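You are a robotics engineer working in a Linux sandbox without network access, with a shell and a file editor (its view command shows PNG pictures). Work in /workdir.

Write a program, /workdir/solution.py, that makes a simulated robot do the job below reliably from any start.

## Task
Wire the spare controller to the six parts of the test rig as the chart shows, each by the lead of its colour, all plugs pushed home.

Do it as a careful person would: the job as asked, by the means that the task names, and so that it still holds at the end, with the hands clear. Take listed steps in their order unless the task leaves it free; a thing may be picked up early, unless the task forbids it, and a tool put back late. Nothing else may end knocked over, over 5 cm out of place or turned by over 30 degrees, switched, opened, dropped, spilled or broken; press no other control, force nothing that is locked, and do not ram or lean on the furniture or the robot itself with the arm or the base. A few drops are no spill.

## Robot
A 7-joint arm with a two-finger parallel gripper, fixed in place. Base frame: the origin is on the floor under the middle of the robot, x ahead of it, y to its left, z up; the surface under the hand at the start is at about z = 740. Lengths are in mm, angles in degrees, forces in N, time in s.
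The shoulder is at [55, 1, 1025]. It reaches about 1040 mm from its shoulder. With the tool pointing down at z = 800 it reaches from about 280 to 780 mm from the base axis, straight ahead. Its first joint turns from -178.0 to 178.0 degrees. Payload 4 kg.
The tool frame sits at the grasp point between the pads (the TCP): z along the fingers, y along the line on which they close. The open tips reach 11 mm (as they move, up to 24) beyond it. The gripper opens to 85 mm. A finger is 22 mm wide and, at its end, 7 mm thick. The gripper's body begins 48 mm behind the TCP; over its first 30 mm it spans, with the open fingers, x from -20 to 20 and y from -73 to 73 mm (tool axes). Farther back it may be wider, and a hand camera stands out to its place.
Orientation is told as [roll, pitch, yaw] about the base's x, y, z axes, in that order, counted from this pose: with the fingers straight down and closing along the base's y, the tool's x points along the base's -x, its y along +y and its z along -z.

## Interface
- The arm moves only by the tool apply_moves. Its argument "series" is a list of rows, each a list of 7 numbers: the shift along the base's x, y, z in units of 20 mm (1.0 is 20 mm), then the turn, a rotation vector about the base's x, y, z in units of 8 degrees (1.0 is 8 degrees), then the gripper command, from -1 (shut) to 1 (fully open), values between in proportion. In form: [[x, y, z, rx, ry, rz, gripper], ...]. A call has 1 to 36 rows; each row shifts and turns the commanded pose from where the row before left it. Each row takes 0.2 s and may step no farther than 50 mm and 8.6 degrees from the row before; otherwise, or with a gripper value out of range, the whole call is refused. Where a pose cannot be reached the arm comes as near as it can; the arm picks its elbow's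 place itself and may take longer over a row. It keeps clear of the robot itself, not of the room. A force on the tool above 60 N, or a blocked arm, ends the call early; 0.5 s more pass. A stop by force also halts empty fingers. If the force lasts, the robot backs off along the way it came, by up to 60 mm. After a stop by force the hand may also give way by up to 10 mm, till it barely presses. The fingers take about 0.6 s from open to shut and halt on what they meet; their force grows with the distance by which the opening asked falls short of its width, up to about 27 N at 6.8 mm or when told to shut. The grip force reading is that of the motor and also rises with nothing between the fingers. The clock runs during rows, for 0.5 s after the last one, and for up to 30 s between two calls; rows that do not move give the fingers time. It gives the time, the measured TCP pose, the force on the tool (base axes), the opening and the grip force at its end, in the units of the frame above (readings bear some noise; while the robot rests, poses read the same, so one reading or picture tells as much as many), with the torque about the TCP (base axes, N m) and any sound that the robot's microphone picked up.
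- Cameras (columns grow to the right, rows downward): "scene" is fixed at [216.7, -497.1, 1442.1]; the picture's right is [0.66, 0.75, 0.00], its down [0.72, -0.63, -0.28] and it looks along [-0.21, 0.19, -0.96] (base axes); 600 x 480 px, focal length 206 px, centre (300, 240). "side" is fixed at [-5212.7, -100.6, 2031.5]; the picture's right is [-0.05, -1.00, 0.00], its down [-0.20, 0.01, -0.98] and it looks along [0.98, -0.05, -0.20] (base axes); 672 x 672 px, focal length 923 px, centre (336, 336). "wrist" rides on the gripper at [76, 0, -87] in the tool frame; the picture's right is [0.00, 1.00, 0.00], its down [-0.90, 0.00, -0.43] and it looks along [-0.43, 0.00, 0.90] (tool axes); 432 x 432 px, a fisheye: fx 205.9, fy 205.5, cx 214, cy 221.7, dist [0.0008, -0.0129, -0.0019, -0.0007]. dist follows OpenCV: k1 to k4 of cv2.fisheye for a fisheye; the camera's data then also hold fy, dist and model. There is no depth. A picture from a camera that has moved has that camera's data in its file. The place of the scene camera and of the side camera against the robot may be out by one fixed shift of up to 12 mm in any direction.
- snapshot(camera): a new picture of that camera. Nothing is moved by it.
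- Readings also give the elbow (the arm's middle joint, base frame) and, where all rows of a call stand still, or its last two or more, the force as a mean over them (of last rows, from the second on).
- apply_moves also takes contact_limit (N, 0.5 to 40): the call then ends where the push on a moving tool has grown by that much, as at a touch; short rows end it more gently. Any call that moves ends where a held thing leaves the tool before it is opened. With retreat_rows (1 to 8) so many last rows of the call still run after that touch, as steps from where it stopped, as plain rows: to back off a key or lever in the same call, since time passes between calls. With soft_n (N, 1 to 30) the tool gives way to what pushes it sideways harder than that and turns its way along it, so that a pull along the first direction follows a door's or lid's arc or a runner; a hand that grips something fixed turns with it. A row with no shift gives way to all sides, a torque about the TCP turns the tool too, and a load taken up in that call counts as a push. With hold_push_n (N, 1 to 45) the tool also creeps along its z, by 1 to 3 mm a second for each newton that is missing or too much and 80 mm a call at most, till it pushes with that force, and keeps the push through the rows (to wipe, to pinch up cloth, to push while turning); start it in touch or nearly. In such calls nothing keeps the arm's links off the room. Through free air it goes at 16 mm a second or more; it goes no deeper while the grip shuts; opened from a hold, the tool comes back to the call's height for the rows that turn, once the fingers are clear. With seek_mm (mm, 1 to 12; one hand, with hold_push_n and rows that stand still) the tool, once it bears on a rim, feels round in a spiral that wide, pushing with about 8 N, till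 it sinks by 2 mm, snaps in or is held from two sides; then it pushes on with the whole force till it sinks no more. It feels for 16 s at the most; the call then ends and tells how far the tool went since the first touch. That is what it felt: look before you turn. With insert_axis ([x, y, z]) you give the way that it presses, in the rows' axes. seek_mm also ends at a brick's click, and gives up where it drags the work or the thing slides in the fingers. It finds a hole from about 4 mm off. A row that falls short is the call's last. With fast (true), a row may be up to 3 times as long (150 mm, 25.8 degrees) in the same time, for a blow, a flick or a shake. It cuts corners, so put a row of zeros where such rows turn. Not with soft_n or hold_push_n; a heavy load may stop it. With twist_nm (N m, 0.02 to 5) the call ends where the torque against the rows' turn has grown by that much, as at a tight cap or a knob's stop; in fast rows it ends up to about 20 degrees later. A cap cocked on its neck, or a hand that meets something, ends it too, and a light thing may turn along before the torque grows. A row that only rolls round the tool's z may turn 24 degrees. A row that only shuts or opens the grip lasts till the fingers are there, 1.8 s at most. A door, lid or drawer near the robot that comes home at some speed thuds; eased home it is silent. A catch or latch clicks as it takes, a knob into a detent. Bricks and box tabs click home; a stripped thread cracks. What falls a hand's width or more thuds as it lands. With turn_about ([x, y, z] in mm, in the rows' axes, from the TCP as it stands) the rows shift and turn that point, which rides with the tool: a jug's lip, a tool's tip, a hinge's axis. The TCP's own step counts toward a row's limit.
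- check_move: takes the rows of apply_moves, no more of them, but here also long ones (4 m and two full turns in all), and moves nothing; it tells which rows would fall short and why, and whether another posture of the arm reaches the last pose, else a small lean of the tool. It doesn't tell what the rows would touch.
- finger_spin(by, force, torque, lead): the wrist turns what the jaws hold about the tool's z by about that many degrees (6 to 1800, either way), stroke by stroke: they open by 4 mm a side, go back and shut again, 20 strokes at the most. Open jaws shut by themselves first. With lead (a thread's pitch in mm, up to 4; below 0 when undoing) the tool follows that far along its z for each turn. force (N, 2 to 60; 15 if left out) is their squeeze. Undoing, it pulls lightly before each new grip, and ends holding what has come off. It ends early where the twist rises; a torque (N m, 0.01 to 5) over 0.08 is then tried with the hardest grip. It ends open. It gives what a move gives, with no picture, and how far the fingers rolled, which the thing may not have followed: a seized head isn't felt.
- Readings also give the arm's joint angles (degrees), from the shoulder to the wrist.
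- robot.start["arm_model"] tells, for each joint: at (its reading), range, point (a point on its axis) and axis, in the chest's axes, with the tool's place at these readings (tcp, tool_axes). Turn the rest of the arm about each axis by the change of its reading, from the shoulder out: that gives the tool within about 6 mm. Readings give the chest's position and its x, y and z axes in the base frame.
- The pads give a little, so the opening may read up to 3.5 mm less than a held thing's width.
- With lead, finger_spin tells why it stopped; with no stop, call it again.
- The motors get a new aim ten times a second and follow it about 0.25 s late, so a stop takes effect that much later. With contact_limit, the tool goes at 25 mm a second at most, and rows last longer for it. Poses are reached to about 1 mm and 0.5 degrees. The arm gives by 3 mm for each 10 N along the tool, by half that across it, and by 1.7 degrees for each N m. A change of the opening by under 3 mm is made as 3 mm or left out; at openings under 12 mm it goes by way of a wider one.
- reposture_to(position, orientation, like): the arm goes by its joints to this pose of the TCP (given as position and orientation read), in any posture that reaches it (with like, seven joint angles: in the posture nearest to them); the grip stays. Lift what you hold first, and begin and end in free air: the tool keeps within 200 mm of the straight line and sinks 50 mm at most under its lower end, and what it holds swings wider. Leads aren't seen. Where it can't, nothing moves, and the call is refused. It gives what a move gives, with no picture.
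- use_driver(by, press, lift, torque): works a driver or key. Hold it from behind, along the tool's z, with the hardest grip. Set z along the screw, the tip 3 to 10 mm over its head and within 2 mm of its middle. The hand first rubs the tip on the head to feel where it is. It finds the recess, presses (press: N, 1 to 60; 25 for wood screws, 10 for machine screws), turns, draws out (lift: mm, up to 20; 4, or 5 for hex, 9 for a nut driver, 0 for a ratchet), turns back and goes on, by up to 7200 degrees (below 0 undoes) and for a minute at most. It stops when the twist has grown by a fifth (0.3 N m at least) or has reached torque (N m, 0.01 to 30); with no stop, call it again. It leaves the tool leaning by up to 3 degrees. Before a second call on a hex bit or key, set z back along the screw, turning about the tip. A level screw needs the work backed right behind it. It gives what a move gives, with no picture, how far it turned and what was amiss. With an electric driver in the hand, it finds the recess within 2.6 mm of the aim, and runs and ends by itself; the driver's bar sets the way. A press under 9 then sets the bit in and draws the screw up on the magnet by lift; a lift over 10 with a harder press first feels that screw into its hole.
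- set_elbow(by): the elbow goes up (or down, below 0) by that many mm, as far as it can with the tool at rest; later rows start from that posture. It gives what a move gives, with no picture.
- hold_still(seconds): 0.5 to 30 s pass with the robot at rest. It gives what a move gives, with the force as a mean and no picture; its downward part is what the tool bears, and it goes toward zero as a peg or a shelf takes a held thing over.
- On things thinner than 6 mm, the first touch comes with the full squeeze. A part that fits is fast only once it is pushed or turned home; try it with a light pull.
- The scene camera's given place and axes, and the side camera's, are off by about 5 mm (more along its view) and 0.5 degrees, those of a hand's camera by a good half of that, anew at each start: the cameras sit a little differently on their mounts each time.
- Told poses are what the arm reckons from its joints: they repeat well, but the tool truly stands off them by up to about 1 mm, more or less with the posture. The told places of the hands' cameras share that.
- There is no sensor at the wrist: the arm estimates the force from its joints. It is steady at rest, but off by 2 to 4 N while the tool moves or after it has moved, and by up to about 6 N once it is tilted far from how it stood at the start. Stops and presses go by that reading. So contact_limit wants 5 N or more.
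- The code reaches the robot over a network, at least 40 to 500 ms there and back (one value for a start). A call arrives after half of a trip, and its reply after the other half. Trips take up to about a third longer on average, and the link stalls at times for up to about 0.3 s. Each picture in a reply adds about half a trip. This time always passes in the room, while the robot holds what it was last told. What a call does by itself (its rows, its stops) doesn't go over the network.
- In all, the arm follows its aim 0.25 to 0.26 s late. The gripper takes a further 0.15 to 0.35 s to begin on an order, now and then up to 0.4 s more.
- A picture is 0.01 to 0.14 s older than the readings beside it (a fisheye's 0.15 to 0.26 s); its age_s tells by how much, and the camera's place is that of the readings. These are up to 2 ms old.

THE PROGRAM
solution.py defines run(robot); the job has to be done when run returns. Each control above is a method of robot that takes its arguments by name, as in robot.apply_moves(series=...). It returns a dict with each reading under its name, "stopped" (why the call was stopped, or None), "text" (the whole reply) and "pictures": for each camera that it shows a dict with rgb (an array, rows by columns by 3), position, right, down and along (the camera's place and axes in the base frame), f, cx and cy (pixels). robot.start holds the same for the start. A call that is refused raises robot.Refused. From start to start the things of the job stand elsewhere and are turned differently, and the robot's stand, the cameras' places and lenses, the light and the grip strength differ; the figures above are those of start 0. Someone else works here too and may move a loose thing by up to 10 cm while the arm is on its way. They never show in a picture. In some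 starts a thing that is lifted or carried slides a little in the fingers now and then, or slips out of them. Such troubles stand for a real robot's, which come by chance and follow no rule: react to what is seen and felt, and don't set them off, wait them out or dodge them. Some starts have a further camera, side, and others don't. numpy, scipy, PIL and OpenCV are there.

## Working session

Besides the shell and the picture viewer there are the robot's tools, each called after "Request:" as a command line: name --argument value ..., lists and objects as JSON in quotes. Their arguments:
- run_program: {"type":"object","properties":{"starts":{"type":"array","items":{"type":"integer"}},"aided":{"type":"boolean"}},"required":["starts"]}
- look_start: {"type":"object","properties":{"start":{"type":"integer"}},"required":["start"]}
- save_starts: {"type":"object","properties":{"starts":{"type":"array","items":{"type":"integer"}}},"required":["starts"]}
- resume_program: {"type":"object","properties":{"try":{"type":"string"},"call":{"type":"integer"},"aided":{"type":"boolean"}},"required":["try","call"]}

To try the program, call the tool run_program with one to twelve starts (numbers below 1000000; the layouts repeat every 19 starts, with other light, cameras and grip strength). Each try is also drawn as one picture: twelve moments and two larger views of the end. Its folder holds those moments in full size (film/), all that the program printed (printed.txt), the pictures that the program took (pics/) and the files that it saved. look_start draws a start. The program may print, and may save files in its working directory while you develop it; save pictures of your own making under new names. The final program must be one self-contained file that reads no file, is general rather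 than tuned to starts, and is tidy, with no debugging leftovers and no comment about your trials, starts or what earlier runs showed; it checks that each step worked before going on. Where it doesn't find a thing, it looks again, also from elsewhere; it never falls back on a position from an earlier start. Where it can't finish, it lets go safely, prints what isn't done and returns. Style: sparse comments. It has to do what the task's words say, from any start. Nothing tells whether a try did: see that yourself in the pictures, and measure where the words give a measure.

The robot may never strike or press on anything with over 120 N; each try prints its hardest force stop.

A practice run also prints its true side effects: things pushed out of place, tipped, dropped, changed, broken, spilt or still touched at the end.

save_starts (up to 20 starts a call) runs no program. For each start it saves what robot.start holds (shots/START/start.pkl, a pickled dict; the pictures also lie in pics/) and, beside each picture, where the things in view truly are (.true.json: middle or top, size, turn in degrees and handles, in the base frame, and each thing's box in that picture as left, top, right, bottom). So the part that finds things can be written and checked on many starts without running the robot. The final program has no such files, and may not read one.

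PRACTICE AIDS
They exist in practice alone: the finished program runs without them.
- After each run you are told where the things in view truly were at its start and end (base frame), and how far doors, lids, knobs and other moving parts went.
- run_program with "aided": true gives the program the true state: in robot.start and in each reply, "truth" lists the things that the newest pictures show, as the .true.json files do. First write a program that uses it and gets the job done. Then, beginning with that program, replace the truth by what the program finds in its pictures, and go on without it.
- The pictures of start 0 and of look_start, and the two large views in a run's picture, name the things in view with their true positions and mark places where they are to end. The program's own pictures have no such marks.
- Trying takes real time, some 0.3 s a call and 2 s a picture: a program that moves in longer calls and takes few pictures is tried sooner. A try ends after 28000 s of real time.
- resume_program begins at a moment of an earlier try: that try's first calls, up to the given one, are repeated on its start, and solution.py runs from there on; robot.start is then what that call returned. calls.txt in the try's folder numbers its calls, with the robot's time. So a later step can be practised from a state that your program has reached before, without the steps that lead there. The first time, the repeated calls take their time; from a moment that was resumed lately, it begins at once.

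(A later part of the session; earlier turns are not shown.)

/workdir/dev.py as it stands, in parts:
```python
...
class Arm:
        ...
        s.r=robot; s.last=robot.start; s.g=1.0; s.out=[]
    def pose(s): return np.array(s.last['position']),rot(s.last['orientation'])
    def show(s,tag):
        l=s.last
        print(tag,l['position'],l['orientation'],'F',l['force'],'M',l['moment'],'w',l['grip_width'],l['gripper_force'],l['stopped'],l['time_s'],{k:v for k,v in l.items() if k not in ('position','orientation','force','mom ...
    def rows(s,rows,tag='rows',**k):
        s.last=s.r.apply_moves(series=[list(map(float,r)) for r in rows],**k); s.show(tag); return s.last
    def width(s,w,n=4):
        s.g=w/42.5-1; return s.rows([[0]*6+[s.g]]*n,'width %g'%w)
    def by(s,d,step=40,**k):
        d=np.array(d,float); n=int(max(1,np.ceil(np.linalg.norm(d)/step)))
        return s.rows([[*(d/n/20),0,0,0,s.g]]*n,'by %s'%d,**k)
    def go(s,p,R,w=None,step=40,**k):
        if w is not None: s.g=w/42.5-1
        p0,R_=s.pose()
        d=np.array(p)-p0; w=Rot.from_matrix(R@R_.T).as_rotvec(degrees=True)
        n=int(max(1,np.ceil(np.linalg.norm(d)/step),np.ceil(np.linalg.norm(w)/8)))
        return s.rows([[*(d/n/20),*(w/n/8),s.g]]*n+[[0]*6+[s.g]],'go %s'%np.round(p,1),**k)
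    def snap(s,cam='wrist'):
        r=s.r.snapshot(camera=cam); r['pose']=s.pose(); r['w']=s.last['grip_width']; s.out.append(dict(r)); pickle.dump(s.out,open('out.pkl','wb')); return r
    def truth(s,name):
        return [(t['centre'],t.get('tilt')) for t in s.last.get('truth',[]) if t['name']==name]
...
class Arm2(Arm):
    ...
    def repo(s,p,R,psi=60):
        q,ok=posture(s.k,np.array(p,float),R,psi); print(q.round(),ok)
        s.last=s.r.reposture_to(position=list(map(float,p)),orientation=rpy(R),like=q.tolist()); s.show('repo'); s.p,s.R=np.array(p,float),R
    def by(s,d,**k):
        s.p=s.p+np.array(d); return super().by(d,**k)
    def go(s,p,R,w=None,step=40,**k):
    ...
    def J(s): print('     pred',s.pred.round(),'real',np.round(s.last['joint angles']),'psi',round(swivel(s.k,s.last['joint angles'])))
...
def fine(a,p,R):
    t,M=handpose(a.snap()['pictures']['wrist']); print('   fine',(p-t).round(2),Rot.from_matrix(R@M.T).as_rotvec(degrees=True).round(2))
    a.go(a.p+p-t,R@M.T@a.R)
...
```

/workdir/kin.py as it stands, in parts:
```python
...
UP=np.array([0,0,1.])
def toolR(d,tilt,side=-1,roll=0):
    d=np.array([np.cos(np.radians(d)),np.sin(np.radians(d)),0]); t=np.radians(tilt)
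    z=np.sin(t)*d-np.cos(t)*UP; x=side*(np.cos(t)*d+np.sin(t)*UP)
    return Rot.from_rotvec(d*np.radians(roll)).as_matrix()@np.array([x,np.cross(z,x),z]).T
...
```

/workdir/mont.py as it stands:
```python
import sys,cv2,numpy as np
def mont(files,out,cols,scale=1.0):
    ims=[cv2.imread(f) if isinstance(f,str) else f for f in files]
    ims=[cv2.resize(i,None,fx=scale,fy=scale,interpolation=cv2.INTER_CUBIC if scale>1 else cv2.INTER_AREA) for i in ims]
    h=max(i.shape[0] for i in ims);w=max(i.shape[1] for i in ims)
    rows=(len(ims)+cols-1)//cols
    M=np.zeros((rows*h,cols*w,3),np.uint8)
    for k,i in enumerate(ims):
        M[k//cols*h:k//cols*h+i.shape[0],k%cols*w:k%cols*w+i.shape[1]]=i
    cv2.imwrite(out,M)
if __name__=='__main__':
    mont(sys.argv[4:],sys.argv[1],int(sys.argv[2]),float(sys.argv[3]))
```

```bash
cd /workdir; head -18 runs/006_start4/printed.txt | cut -c1-170; cat > show.py <<'E'
import sys,glob,cv2
from mont import mont
d=sys.argv[1]; fs=sorted(glob.glob(d+'/pics/*wrist.png'))
idx=eval(sys.argv[2]); x0,y0,x1,y1=eval(sys.argv[3]); sc=float(sys.argv[4]); cols=int(sys.argv[5])
ims=[]
for i in idx:
    if i>=len(fs): continue
    im=cv2.resize(cv2.imread(fs[i])[y0:y1,x0:x1],None,fx=sc,fy=sc,interpolation=cv2.INTER_CUBIC)
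    im=cv2.convertScaleAbs(im,alpha=1.3)
    cv2.putText(im,'%d:%s'%(i,fs[i].split('/')[-1][:-10]),(3,14),0,.5,(0,255,255),1); ims.append(im)
mont(ims,'v/a.png',cols)
E
python3 show.py runs/006_start4 "range(3,18)" "(164,200,264,330)" 3.5 5
```

```text
[ 91.  48.  94. 105. 131. -78.  13.] True
repo [399.8, 249.7, 950.0] [0.2, -5.0, 0.1] F [-0.9, -2.2, 0.6] M [0.55, -0.08, -0.02] w 85.3 0.1 None 11.0 {}
go [487.  422.3 827.3] [486.6, 422.9, 827.3] [0.2, -14.6, 90.1] F [-2.1, -0.6, -0.2] M [-0.09, -0.54, -0.16] w 24.5 0.1 None 14.2 {}
go [487.  422.3 775.3] [487.0, 422.8, 775.5] [-0.1, -14.9, 90.0] F [0.1, -3.6, 0.3] M [0.39, -0.1, -0.12] w 24.5 0.0 None 15.8 {}
   fine [ 1.33 -0.52 -0.83] [0.1  0.05 0.01]
go [488.3 421.8 774.5] [487.7, 422.2, 774.8] [-0.1, -14.9, 90.0] F [0.3, -3.3, 0.1] M [0.32, -0.09, -0.08] w 24.5 0.1 None 17.2 {}
by [ 0.  0. -8.] [487.8, 422.4, 766.6] [0.0, -14.9, 89.9] F [0.9, -1.0, 0.0] M [0.0, -0.03, 0.01] w 24.5 0.0 None 18.6 {}
width 0 [487.8, 422.5, 766.9] [-0.1, -14.9, 90.0] F [0.9, -0.9, 0.4] M [0.0, -0.04, 0.02] w 11.9 36.1 None 21.3 {'mean force': [0.97, -0.85, 0.24]}
by [ 0.  0. 60.] [487.0, 422.8, 827.4] [-0.1, -14.9, 90.0] F [0.0, -1.2, -0.5] M [0.04, -0.2, -0.15] w 11.9 35.8 None 22.9 {}
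go [506.9 377.4 817.3] [507.3, 377.9, 817.3] [-0.1, -15.1, -0.1] F [-1.4, -1.7, -0.4] M [0.26, -0.16, 0.06] w 11.9 35.5 None 26.5 {}
     pred [ 82.  64.  73.  89. 117. -60.   0.] real [ 82.  65.  74.  89. 116. -61.   0.] psi 62
go [531.9 377.4 807.3] [531.5, 378.7, 807.4] [0.0, -15.0, 0.0] F [-1.8, 0.2, 1.1] M [-0.05, -0.25, 0.02] w 11.9 35.8 None 28.5 {}
   fine [ 0.28 -0.04 -0.23] [0.02 0.08 0.08]
go [532.2 377.4 807.1] [532.1, 377.9, 807.7] [-0.1, -15.1, -0.1] F [-1.6, -0.3, 0.8] M [0.0, -0.24, 0.05] w 11.9 35.5 None 29.9 {}
by [11.  0.  0.] [543.4, 377.2, 806.6] [-0.1, -15.0, 0.0] F [-1.3, -0.4, 1.0] M [0.07, -0.19, 0.05] w 11.9 35.8 None 31.4 {}
by [1.5 0.  0. ] [544.7, 377.8, 806.7] [-0.1, -15.1, 0.0] F [-1.0, -1.1, 1.0] M [0.14, -0.17, 0.06] w 11.9 36.1 None 32.8 {}
by [1.5 0.  0. ] [546.4, 377.7, 806.6] [-0.1, -15.1, 0.0] F [-1.3, -0.9, 0.3] M [0.09, -0.26, 0.07] w 11.9 36.2 None 34.2 {}
by [1.5 0.  0. ] [547.8, 378.1, 806.9] [-0.1, -15.1, 0.0] F [-0.7, -1.2, -0.8] M [0.13, -0.24, 0.08] w 11.9 35.8 None 35.2 {}
```

View /workdir/v/a.png

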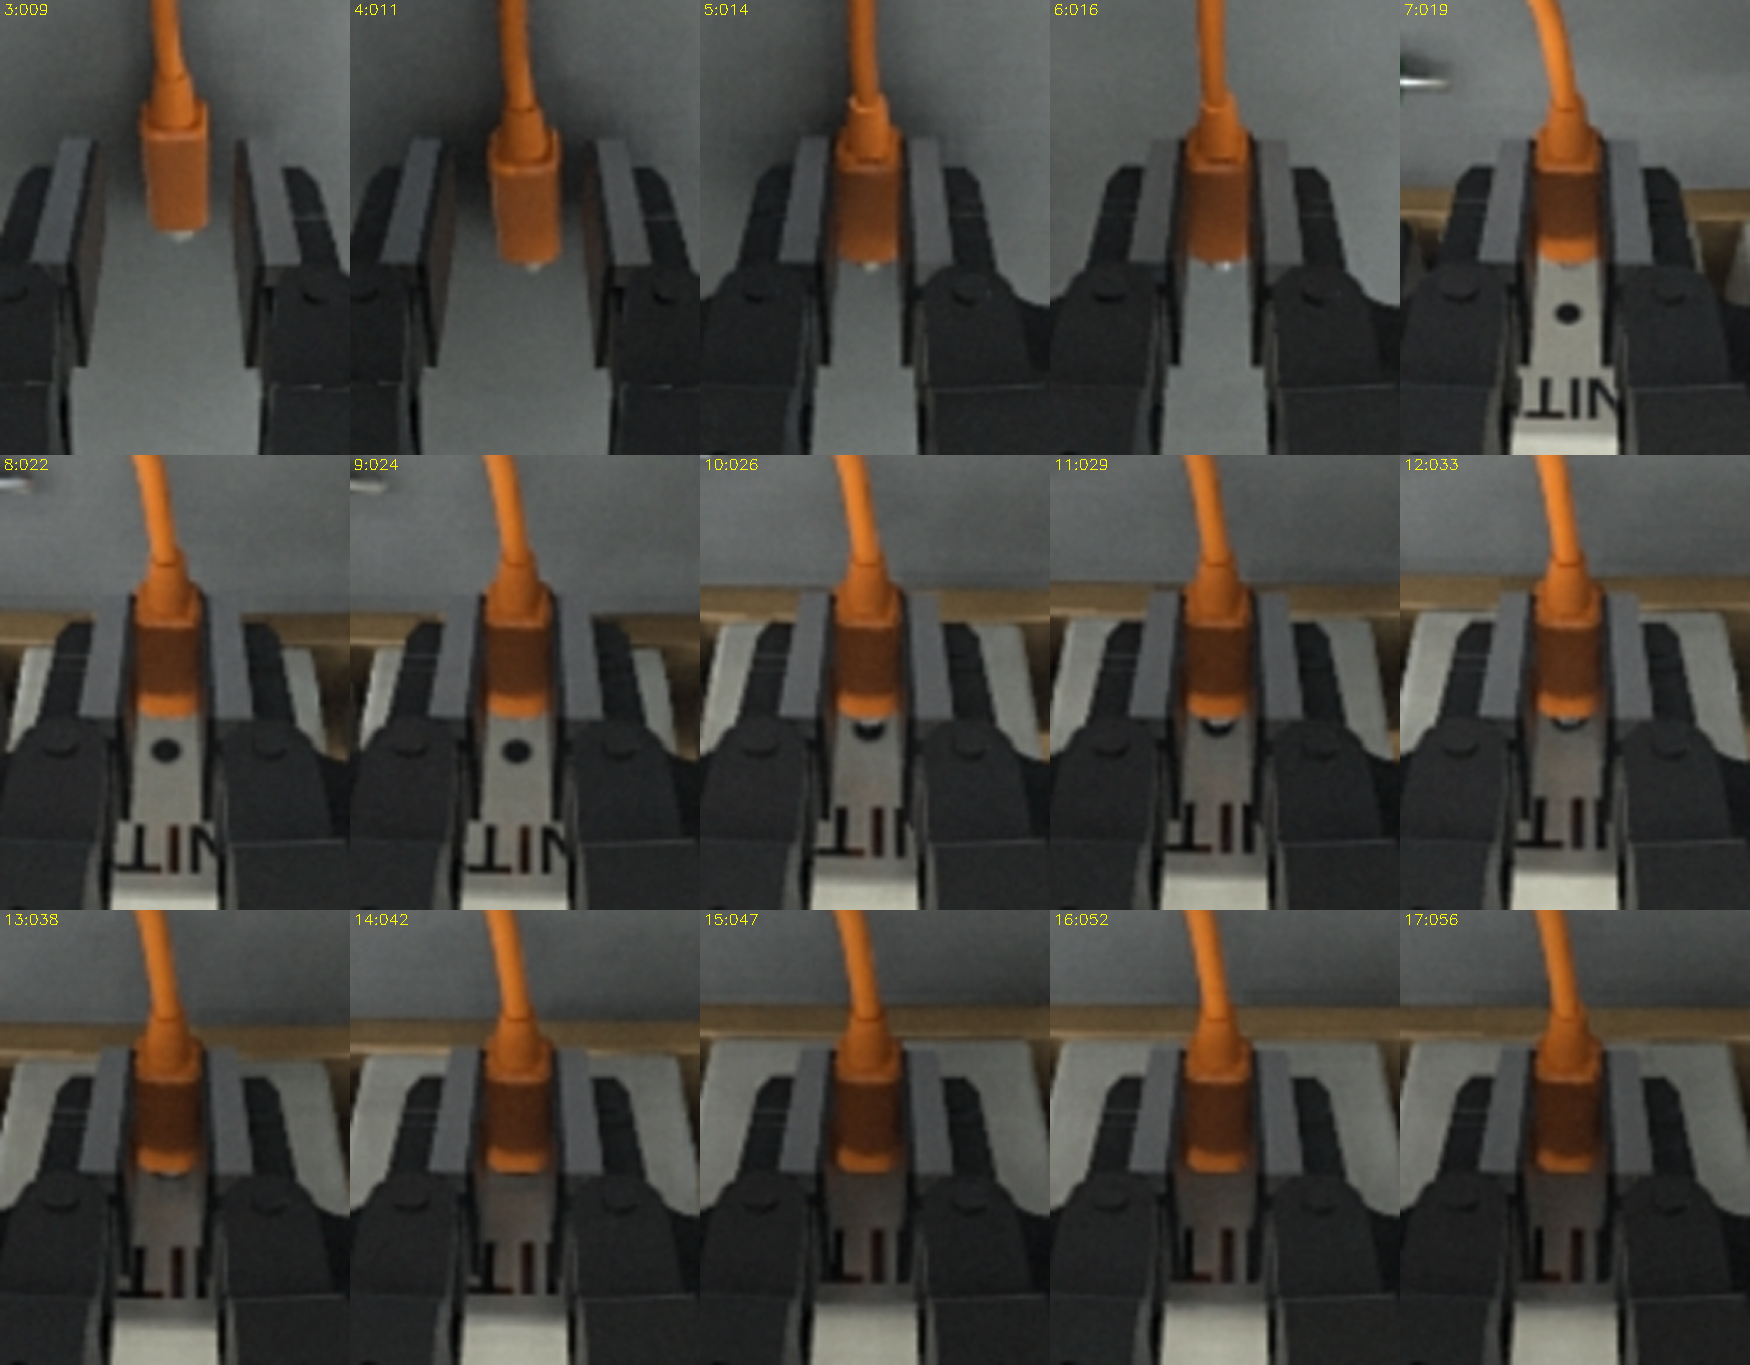

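```bash
cd /workdir; cat > solution.py <<'E'
import sys; sys.path.insert(0,'/workdir')
from dev import *
np.set_printoptions(precision=2,suppress=True,linewidth=200)
def run(robot):
    a=Arm2(robot)
    a.repo([400,250,950],toolR(0,5),60)
    ang=-97;R=toolR(ang,15)
    d=np.array([np.cos(np.radians(ang)),np.sin(np.radians(ang)),0]); front=np.array([474,-231,746.])+12*d
    low=front-26*d-5*UP
    p=low-R@np.array([11,0,24.3])
    a.go(p+[0,0,60],R,24); a.snap()
    a.go(p+[0,0,8],R); fine(a,p+[0,0,8],R); a.snap()
    a.by([0,0,-8]); a.snap()
    a.width(0,5); a.snap()
    a.by([0,0,60]); a.snap()
    c=np.array([579.5,190.4-187,786]); R=toolR(0,15); d=np.array([1.,0,0])
    tip=R@np.array([11,0,24.3])+40*d+5*UP
    a.go(c-40*d-tip+10*UP,R,step=20); a.J(); a.snap()
    a.go(c-15*d-tip,R); fine(a,c-15*d-tip,R); a.snap()
    a.by(11*d); a.snap()
    a.show=lambda t:None
    for dy,dz in [(0,0),(0,1),(0,2),(0,3),(0,4),(0,-1),(0,-2),(0,-3),(0,-4),(1,0),(2,0),(3,0),(4,0),(-1,0),(-2,0),(-3,0),(-4,0)]:
        a.by([0,dy,dz]); p0=np.array(a.last['position'])
        a.by([11,0,0],step=2); print(dy,dz,'from',p0-(c-tip),'to',np.array(a.last['position'])-(c-tip),a.last['force'],a.last.get('heard'))
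        a.by([-11,0,0],step=4); a.by([0,-dy,-dz])
    a.snap()
E
```

```text
(no output)
```

Request:
run_program --starts '[4]'

```text
start 4: the program ran to its end; ended at 125 s after 90 calls; force stops 0; side effects: wire green lead b is still touched; picture: runs/007_start4/film.png
truly, at the start (base frame, mm): blue lead middle [452.0, 369.0, 743.0]; blue plug middle [383.0, 635.0, 746.0], turned 147.0 degrees; blue plug middle [562.0, 121.0, 746.0], turned -50.0 degrees; red lead middle [379.0, 280.0, 743.0]; red plug middle [348.0, 547.0, 746.0], turned -163.0 degrees; red plug middle [361.0, 5.0, 746.0], turned 134.0 degrees; orange lead middle [494.0, 155.0, 743.0]; orange plug middle [487.0, 430.0, 746.0], turned -173.0 degrees; orange plug middle [511.0, -120.0, 746.0], turned -38.0 degrees; yellow lead middle [341.0, 216.0, 743.0]; yellow plug middle [340.0, 491.0, 746.0], turned 9.0 degrees; yellow plug middle [347.0, -60.0, 746.0], turned 147.0 degrees; green lead middle [502.0, 45.0, 743.0]; green plug middle [531.0, 321.0, 746.0], turned -4.0 degrees; green plug middle [474.0, -231.0, 746.0], turned 179.0 degrees; white lead middle [340.0, 184.0, 743.0]
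truly, at the end (base frame, mm): blue lead middle [453.0, 369.0, 743.0]; blue plug middle [383.0, 635.0, 746.0], turned 175.0 degrees; blue plug middle [563.0, 121.0, 746.0], turned -51.0 degrees; red lead middle [379.0, 280.0, 743.0]; red plug middle [348.0, 547.0, 746.0], turned -163.0 degrees; red plug middle [361.0, 5.0, 746.0], turned 134.0 degrees; orange lead middle [492.0, 155.0, 743.0]; orange plug middle [487.0, 430.0, 746.0], turned 163.0 degrees; orange plug middle [511.0, -119.0, 746.0], turned 172.0 degrees; yellow lead middle [341.0, 216.0, 743.0]; yellow plug middle [340.0, 491.0, 746.0], turned 9.0 degrees; yellow plug middle [347.0, -60.0, 746.0], turned 147.0 degrees; green lead middle [489.0, 119.0, 752.0]; green plug middle [531.0, 347.0, 746.0], turned 8.0 degrees; green plug middle [545.0, 3.0, 787.0], turned -35.0 degrees; white lead middle [340.0, 184.0, 743.0]
] [-0.07  0.13 -0.18]
go [ 475.8 -220.8  774.4] [475.3, -221.3, 775.4] [0.2, -14.9, -97.3] F [-0.6, -1.1, -0.8] M [0.23, 0.04, 0.14] w 24.5 0.1 None 18.9 {}
by [ 0.  0. -8.] [475.7, -221.5, 766.4] [0.1, -15.0, -97.3] F [-0.1, -1.9, -0.7] M [0.29, 0.13, 0.06] w 24.5 0.1 None 20.4 {}
width 0 [475.7, -221.4, 766.5] [0.1, -15.0, -97.3] F [-0.3, -1.9, -0.9] M [0.28, 0.09, 0.06] w 11.9 35.3 None 23.0 {'mean force': [-0.26, -1.84, -0.81]}
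by [ 0.  0. 60.] [475.5, -221.0, 827.9] [0.1, -15.0, -97.3] F [-0.1, -1.3, -1.0] M [0.33, 0.14, -0.07] w 11.9 35.8 None 24.6 {}
go [503.8   3.4 817.3] [504.8, 2.2, 817.7] [0.0, -15.3, 0.2] F [-1.1, -1.8, 1.1] M [0.2, -0.16, 0.06] w 11.9 35.5 None 28.4 {}
     pred [ 46.  49.  71. 122. 104. -50.  70.] real [ 46.  49.  72. 122. 103. -50.  71.] psi 48
go [528.8   3.4 807.3] [529.7, 1.9, 807.5] [0.0, -14.8, 0.1] F [-0.4, -0.9, -0.1] M [0.13, -0.11, 0.05] w 11.9 36.1 None 30.0 {}
   fine [-0.39  1.43 -0.44] [-0.02 -0.21 -0.15]
go [528.4   4.8 806.9] [528.9, 3.9, 807.6] [-0.3, -15.2, 0.2] F [0.0, -0.7, -0.4] M [0.15, -0.11, 0.01] w 11.9 35.5 None 31.5 {}
by [11.  0.  0.] [540.0, 3.9, 806.9] [-0.3, -15.2, 0.3] F [-0.8, -1.5, 0.1] M [0.19, -0.24, 0.05] w 11.9 35.6 None 32.9 {}
0 0 from [-4.04  0.4  -0.12] to [ 4.36  0.1  -1.12] [-5.6, -0.9, -3.0] None
0 1 from [-4.24  0.3   1.08] to [ 4.26  0.2  -1.12] [-7.9, -1.4, -0.1] None
0 2 from [-4.04  0.4   2.48] to [0.36 0.4  2.28] [-11.7, -2.7, 3.9] None
0 3 from [-4.44  0.2   3.38] to [0.26 0.3  3.48] [-14.1, -2.2, 4.0] None
0 4 from [-4.74 -0.2   4.38] to [0.36 0.2  3.78] [-12.7, -0.5, 4.5] None
0 -1 from [-4.64  0.6  -0.42] to [ 3.86 -0.   -1.42] [-4.7, 0.4, -1.4] None
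0 -2 from [-5.44  0.2  -1.92] to [ 3.76  0.1  -1.52] [-4.5, -0.7, 0.9] None
0 -3 from [-5.44  0.5  -3.12] to [ 1.06  0.5  -2.42] [-7.3, -0.9, 2.6] None
0 -4 from [-6.34  0.3  -4.02] to [ 0.36 -0.3  -3.62] [-7.0, -0.9, 1.9] None
1 0 from [-6.44  1.8   0.08] to [ 2.86  0.1  -1.32] [-2.4, -1.7, -1.4] None
2 0 from [-6.44  2.1   0.18] to [ 2.16  0.6  -1.32] [-1.4, -2.1, -1.5] None
3 0 from [-6.74  3.2  -0.32] to [ 0.36  3.1  -0.32] [-9.7, -1.3, 2.4] None
4 0 from [-7.34  4.2   0.08] to [ 0.16  4.3  -0.02] [-10.2, -1.6, 3.3] None
-1 0 from [-7.54 -0.8  -0.02] to [ 1.66 -0.3  -0.92] [-3.5, -0.6, -0.1] None
-2 0 from [-8.44 -1.9   0.28] to [ 1.26 -0.7  -0.62] [-2.6, -1.4, -1.1] None
-3 0 from [-8.04 -2.6   0.18] to [ 0.26 -3.1   0.18] [-6.0, -2.1, 0.5] None
-4 0 from [-8.64 -3.4  -0.42] to [ 0.06 -4.1  -0.22] [-5.1, -0.9, 1.4] None
```

```bash
cd /workdir; sed -n 17,24p runs/007_start4/calls.txt; cat > solution.py <<'E'
import sys; sys.path.insert(0,'/workdir')
from dev import *
np.set_printoptions(precision=2,suppress=True,linewidth=200)
def run(robot):
    a=Arm2(robot); a.g=-1; a.show('start')
    def at(x,y,z):
        a.by(np.array([543.8+x,3.6+y,805.9+z])-a.last['position'])
    for dy,dz in [(3.5,0),(0,4),(-3,-3)]:
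        at(-2,dy,dz)
        a.rows([[0]*6+[-1]]*2,'seek',hold_push_n=9,seek_mm=6,insert_axis=[1,0,0]); print(a.truth('green plug'))
        a.snap()
        a.by([-14,0,0],step=3); a.by([-5,0,0])
    at(-2,0,0)
    a.by([30,0,0],step=2,contact_limit=28); print(a.truth('green plug')); a.snap()
    a.by([0,0,0])
    for i in range(16):
        a.by([-2,0,0])
        if a.last['force'][0]>5: break
    a.by([2,0,0]); a.snap()
    a.width(24);a.snap();a.by([-10,0,40]);a.snap(); print(a.truth('green plug'))
E
```

```text
17 30.3 s snapshot
18 31.5 s apply_moves
19 31.8 s snapshot
20 32.9 s apply_moves
21 33.2 s snapshot
22 34.3 s apply_moves
23 36.3 s apply_moves
24 37.7 s apply_moves
```

Request:
resume_program --try "runs/007_start4" --call 20 --aided true

```text
start 4: the program ran to its end; ended at 100 s after 41 calls; force stops 0; side effects: none; picture: runs/008_start4/film.png
truly, at the start (base frame, mm): blue lead middle [452.0, 369.0, 743.0]; blue plug middle [383.0, 635.0, 746.0], turned 147.0 degrees; blue plug middle [562.0, 121.0, 746.0], turned -50.0 degrees; red lead middle [379.0, 280.0, 743.0]; red plug middle [348.0, 547.0, 746.0], turned -163.0 degrees; red plug middle [361.0, 5.0, 746.0], turned 134.0 degrees; orange lead middle [494.0, 155.0, 743.0]; orange plug middle [487.0, 430.0, 746.0], turned -173.0 degrees; orange plug middle [511.0, -120.0, 746.0], turned -38.0 degrees; yellow lead middle [341.0, 216.0, 743.0]; yellow plug middle [340.0, 491.0, 746.0], turned 9.0 degrees; yellow plug middle [347.0, -60.0, 746.0], turned 147.0 degrees; green lead middle [502.0, 45.0, 743.0]; green plug middle [531.0, 321.0, 746.0], turned -4.0 degrees; green plug middle [474.0, -231.0, 746.0], turned 179.0 degrees; white lead middle [340.0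, 184.0, 743.0]
truly, at the end (base frame, mm): blue lead middle [453.0, 369.0, 743.0]; blue plug middle [383.0, 635.0, 746.0], turned 175.0 degrees; blue plug middle [563.0, 121.0, 746.0], turned -51.0 degrees; red lead middle [379.0, 280.0, 743.0]; red plug middle [348.0, 547.0, 746.0], turned -163.0 degrees; red plug middle [361.0, 5.0, 746.0], turned 134.0 degrees; orange lead middle [492.0, 155.0, 743.0]; orange plug middle [487.0, 430.0, 746.0], turned 156.0 degrees; orange plug middle [511.0, -119.0, 746.0], turned 167.0 degrees; yellow lead middle [341.0, 216.0, 743.0]; yellow plug middle [340.0, 491.0, 746.0], turned 9.0 degrees; yellow plug middle [347.0, -60.0, 746.0], turned 147.0 degrees; green lead middle [486.0, 114.0, 743.0]; green plug middle [533.0, 348.0, 746.0], turned 17.0 degrees; green plug middle [531.0, -15.0, 746.0], turned -75.0 degrees; white lead middle [340.0, 184.0, 743.0]
] [2.1, -7.2, -0.3] F [-3.4, -1.5, 1.6] M [0.2, 0.17, 0.0] w 11.9 35.7 None 78.8 {'mean force': [-3.41, -1.52, 1.65]}
by [-2.  0.  0.] [546.8, 3.5, 805.0] [2.1, -7.4, -0.3] F [0.1, -1.5, 0.4] M [0.25, 0.13, 0.0] w 11.9 35.7 None 79.8 {}
by [-2.  0.  0.] [544.2, 3.1, 804.6] [2.1, -7.4, -0.3] F [0.8, -1.6, -0.2] M [0.29, 0.2, -0.01] w 11.9 35.4 None 80.8 {}
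by [-2.  0.  0.] [542.1, 3.3, 804.9] [2.1, -7.4, -0.3] F [1.8, -1.2, 0.0] M [0.21, 0.27, -0.05] w 11.9 36.1 None 81.8 {}
by [-2.  0.  0.] [540.7, 3.2, 804.9] [2.1, -7.4, -0.3] F [1.3, -1.7, -0.6] M [0.26, 0.17, -0.06] w 11.9 35.8 None 82.8 {}
by [-2.  0.  0.] [538.1, 3.7, 804.7] [2.1, -7.4, -0.3] F [0.1, -2.0, -0.3] M [0.27, -0.01, -0.04] w 11.9 36.0 None 83.8 {}
by [-2.  0.  0.] [536.8, 3.0, 804.5] [2.1, -7.4, -0.3] F [0.2, -1.9, 0.2] M [0.25, 0.01, -0.04] w 11.9 36.1 None 84.7 {}
by [-2.  0.  0.] [534.6, 3.3, 804.5] [2.1, -7.4, -0.3] F [1.2, -0.3, -0.4] M [0.01, 0.14, -0.04] w 11.9 36.2 None 85.7 {}
by [-2.  0.  0.] [532.1, 3.0, 805.1] [2.1, -7.4, -0.3] F [1.6, 0.5, -0.3] M [-0.06, 0.19, -0.05] w 11.9 36.2 None 86.7 {}
by [-2.  0.  0.] [530.6, 3.1, 805.0] [2.1, -7.4, -0.3] F [1.2, 0.1, 0.1] M [0.01, 0.18, -0.03] w 11.9 35.5 None 87.7 {}
by [-2.  0.  0.] [528.4, 3.6, 805.0] [2.1, -7.4, -0.3] F [1.6, -0.2, -1.2] M [0.04, 0.18, -0.04] w 11.9 36.3 None 88.7 {}
by [-2.  0.  0.] [525.8, 2.9, 804.3] [2.1, -7.4, -0.3] F [2.2, -0.4, -1.0] M [0.12, 0.24, -0.02] w 11.9 36.2 None 89.7 {}
by [-2.  0.  0.] [523.8, 3.4, 804.7] [2.1, -7.4, -0.3] F [1.7, -0.6, -0.5] M [0.15, 0.19, 0.03] w 11.9 35.7 None 90.7 {}
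by [-2.  0.  0.] [522.4, 2.8, 804.6] [2.1, -7.4, -0.3] F [2.0, -0.4, -0.3] M [0.11, 0.25, 0.07] w 11.9 35.7 None 91.7 {}
by [-2.  0.  0.] [520.6, 3.2, 804.5] [2.1, -7.4, -0.3] F [1.5, -0.7, -0.3] M [0.13, 0.2, 0.08] w 11.9 35.7 None 92.7 {}
by [-2.  0.  0.] [518.2, 3.2, 804.4] [2.1, -7.4, -0.3] F [2.4, -0.8, 0.2] M [0.14, 0.3, 0.08] w 11.9 35.9 None 93.7 {}
by [-2.  0.  0.] [516.8, 3.2, 804.7] [2.1, -7.4, -0.3] F [1.7, -0.2, 0.1] M [0.06, 0.18, 0.11] w 11.9 35.8 None 94.7 {}
by [2. 0. 0.] [518.2, 3.6, 804.3] [2.1, -7.3, -0.2] F [1.4, -0.1, 0.6] M [-0.01, 0.15, 0.05] w 11.9 36.0 None 95.7 {}
width 24 [518.1, 3.6, 804.5] [2.1, -7.4, -0.3] F [1.4, 0.0, 0.5] M [-0.02, 0.15, 0.05] w 24.1 0.1 None 98.1 {'mean force': [1.34, 0.02, 0.62]}
by [-10.   0.  40.] [508.2, 3.3, 845.6] [2.1, -7.5, -0.2] F [-2.1, -0.4, -0.4] M [0.01, -0.34, -0.08] w 24.1 0.1 None 99.7 {}
[([533.0, 348.0, 746.0], 90), ([531.0, -15.0, 746.0], 90)]
```

```bash
cd /workdir; head -22 runs/008_start4/printed.txt | cut -c1-420; python3 show.py runs/008_start4 "range(0,6)" "(164,200,264,330)" 3 6
```

```text
start [539.8, 3.8, 806.9] [-0.3, -15.2, 0.3] F [-0.8, -1.5, 0.1] M [0.19, -0.24, 0.05] w 11.9 36.0 None 32.9 {'arm_model': {'at': [-34.53, 27.46, -74.8, 93.12, 26.83, 80.22, 136.68], 'range': [[-175.0, 175.0], [-126.0, 126.0], [-175.0, 175.0], [2.0, 145.0], [-175.0, 175.0], [-117.0, 117.0], [-175.0, 175.0]], 'point': [[60.0, 0.0, -128.4], [57.0, -4.4, 0.0], [133.3, -64.7, 186.7], [209.7, -115.2, 376.2], [355.5, 30.3,
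by [ 2.   3.3 -1. ] [542.3, 7.0, 806.2] [-0.3, -15.2, 0.2] F [-1.5, -1.9, -0.1] M [0.2, -0.34, 0.04] w 11.9 35.7 None 33.9 {}
seek [552.9, 3.1, 807.1] [0.3, -12.8, 0.2] F [-1.4, -2.5, 1.3] M [0.33, -0.28, 0.11] w 11.9 35.5 stopped in row 2: it sank and bears again, or is held from two sides; the commanded pose is now the measured one 40.8 {'mean force': [-8.08, -1.69, 0.08], 'the tool went since the first touch': [8.9, -4.2, 1.2], 'stopped in row 2': 'it sank and bears again, or is held from two sides; the commanded pose is now the measured
[([531.0, 348.0, 746.0], 90), ([562.0, 3.0, 786.0], 87)]
by [-14.   0.   0.] [539.9, 3.2, 807.5] [0.3, -12.8, 0.2] F [0.2, -2.8, -0.4] M [0.45, 0.0, 0.08] w 11.9 35.9 None 43.0 {}
by [-5.  0.  0.] [534.2, 2.7, 806.9] [0.3, -12.7, 0.2] F [0.1, -2.8, 0.3] M [0.48, -0.11, 0.1] w 11.9 36.1 None 44.0 {}
by [7.6 0.9 3. ] [541.9, 3.9, 809.3] [0.3, -12.7, 0.2] F [-0.2, -2.8, -0.6] M [0.39, -0.15, 0.04] w 11.9 35.9 None 45.0 {}
seek [552.6, 3.5, 807.7] [0.0, -11.3, 0.2] F [-2.5, -2.8, -0.6] M [0.41, -0.38, 0.06] w 11.9 36.0 stopped in row 2: it sank and bears again, or is held from two sides; the commanded pose is now the measured one 48.0 {'mean force': [-5.24, -3.56, -1.09], 'the tool went since the first touch': [5.2, 0.0, 0.0], 'stopped in row 2': 'it sank and bears again, or is held from two sides; the commanded pose is now the measure
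[([531.0, 348.0, 746.0], 90), ([561.0, 3.0, 787.0], 86)]
by [-14.   0.   0.] [539.1, 3.5, 808.4] [-0.1, -11.3, 0.2] F [0.2, -0.9, -0.6] M [0.24, -0.03, -0.04] w 11.9 35.9 None 50.4 {}
by [-5.  0.  0.] [533.9, 3.1, 808.0] [-0.1, -11.2, 0.2] F [-0.4, -1.9, 0.3] M [0.39, -0.05, -0.05] w 11.9 36.0 None 51.4 {}
by [ 7.9 -2.5 -5.1] [541.1, 0.7, 802.5] [-0.1, -11.2, 0.2] F [-0.6, -0.2, 2.1] M [0.04, 0.04, -0.05] w 11.9 35.4 None 52.4 {}
seek [552.5, 2.5, 809.5] [2.1, -8.8, -0.2] F [-10.5, -3.6, 2.0] M [0.36, -0.16, 0.06] w 11.9 35.7 None 70.0 {'mean force': [-8.44, -1.4, 1.14], 'the tool went since the first touch': [6.6, 1.4, 7.5]}
[([531.0, 348.0, 746.0], 90), ([560.0, 3.0, 788.0], 83)]
by [-14.   0.   0.] [544.3, 2.3, 810.7] [2.0, -9.3, -0.1] F [0.7, -2.3, 0.1] M [0.34, 0.05, 0.05] w 11.9 35.8 None 72.2 {}
by [-5.  0.  0.] [538.9, 2.7, 810.7] [2.0, -9.2, -0.1] F [0.9, -1.6, -0.3] M [0.26, 0.14, 0.11] w 11.9 36.1 None 73.2 {}
by [ 2.9  0.9 -4.8] [541.2, 3.6, 805.7] [2.0, -9.2, -0.1] F [-1.0, -2.2, 0.0] M [0.29, -0.15, 0.06] w 11.9 36.2 None 74.2 {}
by [30.  0.  0.] [547.3, 3.1, 805.1] [2.1, -7.3, -0.3] F [-3.4, -1.7, 1.7] M [0.19, 0.16, 0.0] w 11.9 36.1 stopped in row 12: the force on the tool changed by as much as was asked; the commanded pose now lies on the row's line, as far along as the tool got 77.4 {'stopped in row 12': "the force on the tool changed by as much as was asked; the commanded pose now lies on the row's line, as far along as the tool got"}
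[([531.0, 348.0, 746.0], 90), ([554.0, 3.0, 783.0], 81)]
by [0. 0. 0.] [547.3, 3.1, 805.0] [2.1, -7.2, -0.3] F [-3.4, -1.5, 1.6] M [0.2, 0.17, 0.0] w 11.9 35.7 None 78.8 {'mean force': [-3.41, -1.52, 1.65]}
by [-2.  0.  0.] [546.8, 3.5, 805.0] [2.1, -7.4, -0.3] F [0.1, -1.5, 0.4] M [0.25, 0.13, 0.0] w 11.9 35.7 None 79.8 {}
by [-2.  0.  0.] [544.2, 3.1, 804.6] [2.1, -7.4, -0.3] F [0.8, -1.6, -0.2] M [0.29, 0.2, -0.01] w 11.9 35.4 None 80.8 {}
```

View /workdir/v/a.png

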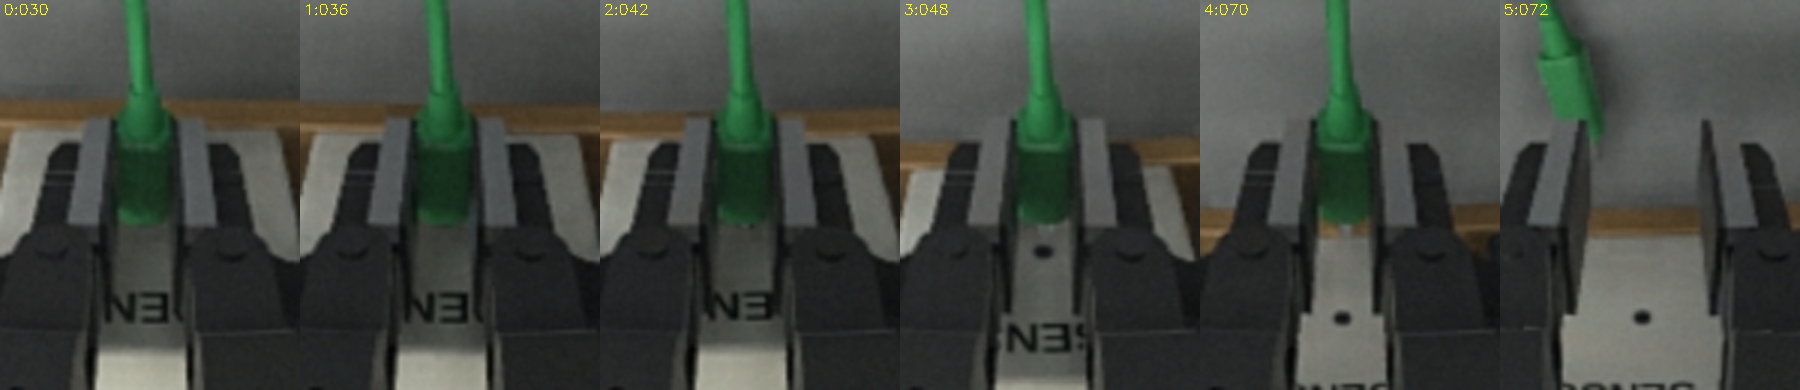

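```bash
cd /workdir; cat > solution.py <<'E'
import sys; sys.path.insert(0,'/workdir')
from dev import *
np.set_printoptions(precision=2,suppress=True,linewidth=200)
def run(robot):
    a=Arm(robot); a.g=-1
    def show(t):
        l=a.last; print(t,l['position'],l['orientation'],l['force'],l.get('heard'),bool(l['stopped']),l['time_s'],a.truth('green plug')[1:])
    a.show=show
    R=toolR(0,15)
    a.go([541.8,3.6,805.9],R)
    a.by([14,0,0],step=2)
    a.by([30,0,0],step=2,contact_limit=22); a.snap()
    a.by([0,0,0])
    for i in range(16):
        a.by([-2,0,0])
        if a.last['position'][0]<550: break
    a.go([541.8,3.6,805.9],R)
    a.go([541.8,3.6,805.9],R)
    for i in range(14):
        a.by([2.5,0,0])
        if a.last['force'][0]<-25: break
    a.snap()
    a.by([-10,0,0],step=3)
    a.width(24);a.snap();a.by([-10,0,40]);a.snap()
E
```

```text
(no output)
```

Request:
resume_program --try "runs/007_start4" --call 20 --aided true

```text
start 4: the program ran to its end; ended at 67 s after 31 calls; force stops 0; side effects: none; picture: runs/009_start4/film.png
truly, at the start (base frame, mm): blue lead middle [452.0, 369.0, 743.0]; blue plug middle [383.0, 635.0, 746.0], turned 147.0 degrees; blue plug middle [562.0, 121.0, 746.0], turned -50.0 degrees; red lead middle [379.0, 280.0, 743.0]; red plug middle [348.0, 547.0, 746.0], turned -163.0 degrees; red plug middle [361.0, 5.0, 746.0], turned 134.0 degrees; orange lead middle [494.0, 155.0, 743.0]; orange plug middle [487.0, 430.0, 746.0], turned -173.0 degrees; orange plug middle [511.0, -120.0, 746.0], turned -38.0 degrees; yellow lead middle [341.0, 216.0, 743.0]; yellow plug middle [340.0, 491.0, 746.0], turned 9.0 degrees; yellow plug middle [347.0, -60.0, 746.0], turned 147.0 degrees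; green lead middle [502.0, 45.0, 743.0]; green plug middle [531.0, 321.0, 746.0], turned -4.0 degrees; green plug middle [474.0, -231.0, 746.0], turned 179.0 degrees; white lead middle [340.0, 184.0, 743.0]
truly, at the end (base frame, mm): blue lead middle [453.0, 369.0, 743.0]; blue plug middle [383.0, 635.0, 746.0], turned 175.0 degrees; blue plug middle [563.0, 121.0, 746.0], turned -51.0 degrees; red lead middle [379.0, 280.0, 743.0]; red plug middle [348.0, 547.0, 746.0], turned -163.0 degrees; red plug middle [361.0, 5.0, 746.0], turned 134.0 degrees; orange lead middle [492.0, 155.0, 744.0]; orange plug middle [487.0, 430.0, 746.0], turned 160.0 degrees; orange plug middle [511.0, -119.0, 746.0], turned 168.0 degrees; yellow lead middle [341.0, 216.0, 743.0]; yellow plug middle [340.0, 491.0, 746.0], turned 9.0 degrees; yellow plug middle [347.0, -60.0, 746.0], turned 147.0 degrees; green lead middle [497.0, 116.0, 751.0]; green plug middle [531.0, 348.0, 746.0], turned 7.0 degrees; green plug middle [568.0, 3.0, 785.0], turned -132.0 degrees; white lead middle [340.0, 184.0, 743.0]
92)]
by [-2.  0.  0.] [557.2, 3.5, 804.6] [0.2, -15.1, -0.5] [6.7, -2.2, -8.0] None False 43.5 [([567.0, 3.0, 784.0], 92)]
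by [-2.  0.  0.] [554.9, 3.4, 804.7] [0.3, -15.1, -0.4] [6.7, -1.9, -7.1] None False 44.4 [([565.0, 3.0, 784.0], 92)]
by [-2.  0.  0.] [550.0, 3.4, 804.9] [0.3, -14.9, -0.5] [3.3, -0.8, -5.3] None False 45.4 [([560.0, 3.0, 785.0], 91)]
by [-2.  0.  0.] [546.8, 3.5, 805.1] [0.3, -14.6, -0.6] [-1.7, -2.0, -3.8] pop False 46.4 [([556.0, 3.0, 785.0], 91)]
go [541.8   3.6 805.9] [542.5, 3.2, 807.1] [0.0, -15.4, 0.2] [-0.5, -0.5, 1.3] None False 47.8 [([552.0, 3.0, 787.0], 91)]
go [541.8   3.6 805.9] [541.5, 3.8, 805.7] [0.0, -15.4, 0.2] [-0.2, -0.2, 1.8] None False 48.9 [([551.0, 3.0, 785.0], 91)]
by [2.5 0.  0. ] [543.9, 4.0, 805.8] [0.0, -15.3, 0.2] [0.2, 0.5, 0.9] None False 49.9 [([554.0, 4.0, 786.0], 91)]
by [2.5 0.  0. ] [546.4, 3.7, 805.5] [-0.1, -14.8, 0.0] [-1.4, 1.5, -0.3] None False 50.9 [([556.0, 3.0, 785.0], 91)]
by [2.5 0.  0. ] [548.1, 3.4, 805.0] [-0.1, -14.7, 0.0] [-2.8, -0.9, -1.0] None False 51.9 [([558.0, 3.0, 785.0], 91)]
by [2.5 0.  0. ] [549.3, 3.5, 805.0] [-0.1, -14.6, 0.1] [-5.4, -0.7, 0.3] None False 52.9 [([559.0, 3.0, 785.0], 91)]
by [2.5 0.  0. ] [552.2, 3.3, 805.1] [-0.1, -14.7, 0.0] [-4.2, -2.3, -0.5] None False 53.9 [([562.0, 3.0, 785.0], 91)]
by [2.5 0.  0. ] [552.9, 3.5, 805.1] [-0.1, -14.5, -0.1] [-7.0, -2.3, 1.2] None False 54.9 [([562.0, 3.0, 785.0], 91)]
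by [2.5 0.  0. ] [553.9, 3.4, 805.2] [-0.1, -14.3, -0.1] [-10.4, -3.2, 1.6] None False 55.9 [([563.0, 3.0, 785.0], 90)]
by [2.5 0.  0. ] [554.7, 3.4, 805.4] [-0.1, -14.2, 0.0] [-14.0, -2.5, 2.1] None False 56.9 [([564.0, 3.0, 785.0], 90)]
by [2.5 0.  0. ] [559.1, 3.4, 805.4] [-0.1, -14.2, 0.0] [-11.0, -3.4, 1.7] snap False 57.9 [([568.0, 3.0, 785.0], 90)]
by [2.5 0.  0. ] [559.1, 3.4, 805.4] [-0.1, -14.1, 0.0] [-14.7, -3.5, 2.8] None False 58.8 [([568.0, 3.0, 785.0], 90)]
by [2.5 0.  0. ] [559.2, 3.5, 805.5] [-0.1, -13.9, -0.1] [-20.2, -4.3, 4.6] None False 59.8 [([568.0, 3.0, 785.0], 90)]
by [2.5 0.  0. ] [559.4, 3.4, 805.5] [0.0, -13.5, -0.1] [-26.4, -3.6, 6.5] None False 60.8 [([568.0, 3.0, 785.0], 90)]
by [-10.   0.   0.] [559.0, 3.4, 805.1] [-0.2, -14.5, 0.0] [-6.1, -4.3, -0.3] None False 62.8 [([568.0, 3.0, 785.0], 91)]
width 24 [559.0, 3.5, 805.2] [-0.2, -14.4, 0.0] [-0.2, -2.8, 0.7] None False 65.3 [([568.0, 3.0, 785.0], 91)]
by [-10.   0.  40.] [551.4, 4.4, 846.3] [0.0, -15.1, 0.0] [-0.5, -1.8, -0.1] None False 66.9 [([568.0, 3.0, 785.0], 91)]
```

```bash
cd /workdir; head -14 runs/009_start4/printed.txt | cut -c1-220; python3 show.py runs/009_start4 "range(0,6)" "(134,170,294,330)" 2.5 4
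```

```text
go [541.8   3.6 805.9] [541.9, 3.5, 806.2] [0.4, -15.1, -0.5] [-1.2, -2.0, 0.1] None False 34.1 [([552.0, 3.0, 786.0], 90)]
by [14.  0.  0.] [552.5, 3.6, 806.0] [0.5, -14.5, -0.5] [-8.4, -0.5, -0.5] None False 36.3 [([562.0, 3.0, 785.0], 89)]
by [30.  0.  0.] [558.9, 3.4, 805.1] [0.4, -14.0, -0.5] [-2.4, -2.0, -3.3] snap True 39.0 [([568.0, 3.0, 785.0], 91)]
by [0. 0. 0.] [558.6, 3.3, 804.7] [0.3, -14.7, -0.4] [-4.3, -0.8, -3.9] None False 40.5 [([568.0, 3.0, 784.0], 92)]
by [-2.  0.  0.] [558.6, 3.4, 804.7] [0.2, -14.8, -0.5] [0.0, -2.4, -5.8] None False 41.5 [([568.0, 3.0, 784.0], 92)]
by [-2.  0.  0.] [558.4, 3.4, 804.6] [0.3, -15.1, -0.4] [6.3, -1.4, -7.3] None False 42.5 [([568.0, 3.0, 784.0], 92)]
by [-2.  0.  0.] [557.2, 3.5, 804.6] [0.2, -15.1, -0.5] [6.7, -2.2, -8.0] None False 43.5 [([567.0, 3.0, 784.0], 92)]
by [-2.  0.  0.] [554.9, 3.4, 804.7] [0.3, -15.1, -0.4] [6.7, -1.9, -7.1] None False 44.4 [([565.0, 3.0, 784.0], 92)]
by [-2.  0.  0.] [550.0, 3.4, 804.9] [0.3, -14.9, -0.5] [3.3, -0.8, -5.3] None False 45.4 [([560.0, 3.0, 785.0], 91)]
by [-2.  0.  0.] [546.8, 3.5, 805.1] [0.3, -14.6, -0.6] [-1.7, -2.0, -3.8] pop False 46.4 [([556.0, 3.0, 785.0], 91)]
go [541.8   3.6 805.9] [542.5, 3.2, 807.1] [0.0, -15.4, 0.2] [-0.5, -0.5, 1.3] None False 47.8 [([552.0, 3.0, 787.0], 91)]
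go [541.8   3.6 805.9] [541.5, 3.8, 805.7] [0.0, -15.4, 0.2] [-0.2, -0.2, 1.8] None False 48.9 [([551.0, 3.0, 785.0], 91)]
by [2.5 0.  0. ] [543.9, 4.0, 805.8] [0.0, -15.3, 0.2] [0.2, 0.5, 0.9] None False 49.9 [([554.0, 4.0, 786.0], 91)]
by [2.5 0.  0. ] [546.4, 3.7, 805.5] [-0.1, -14.8, 0.0] [-1.4, 1.5, -0.3] None False 50.9 [([556.0, 3.0, 785.0], 91)]
```

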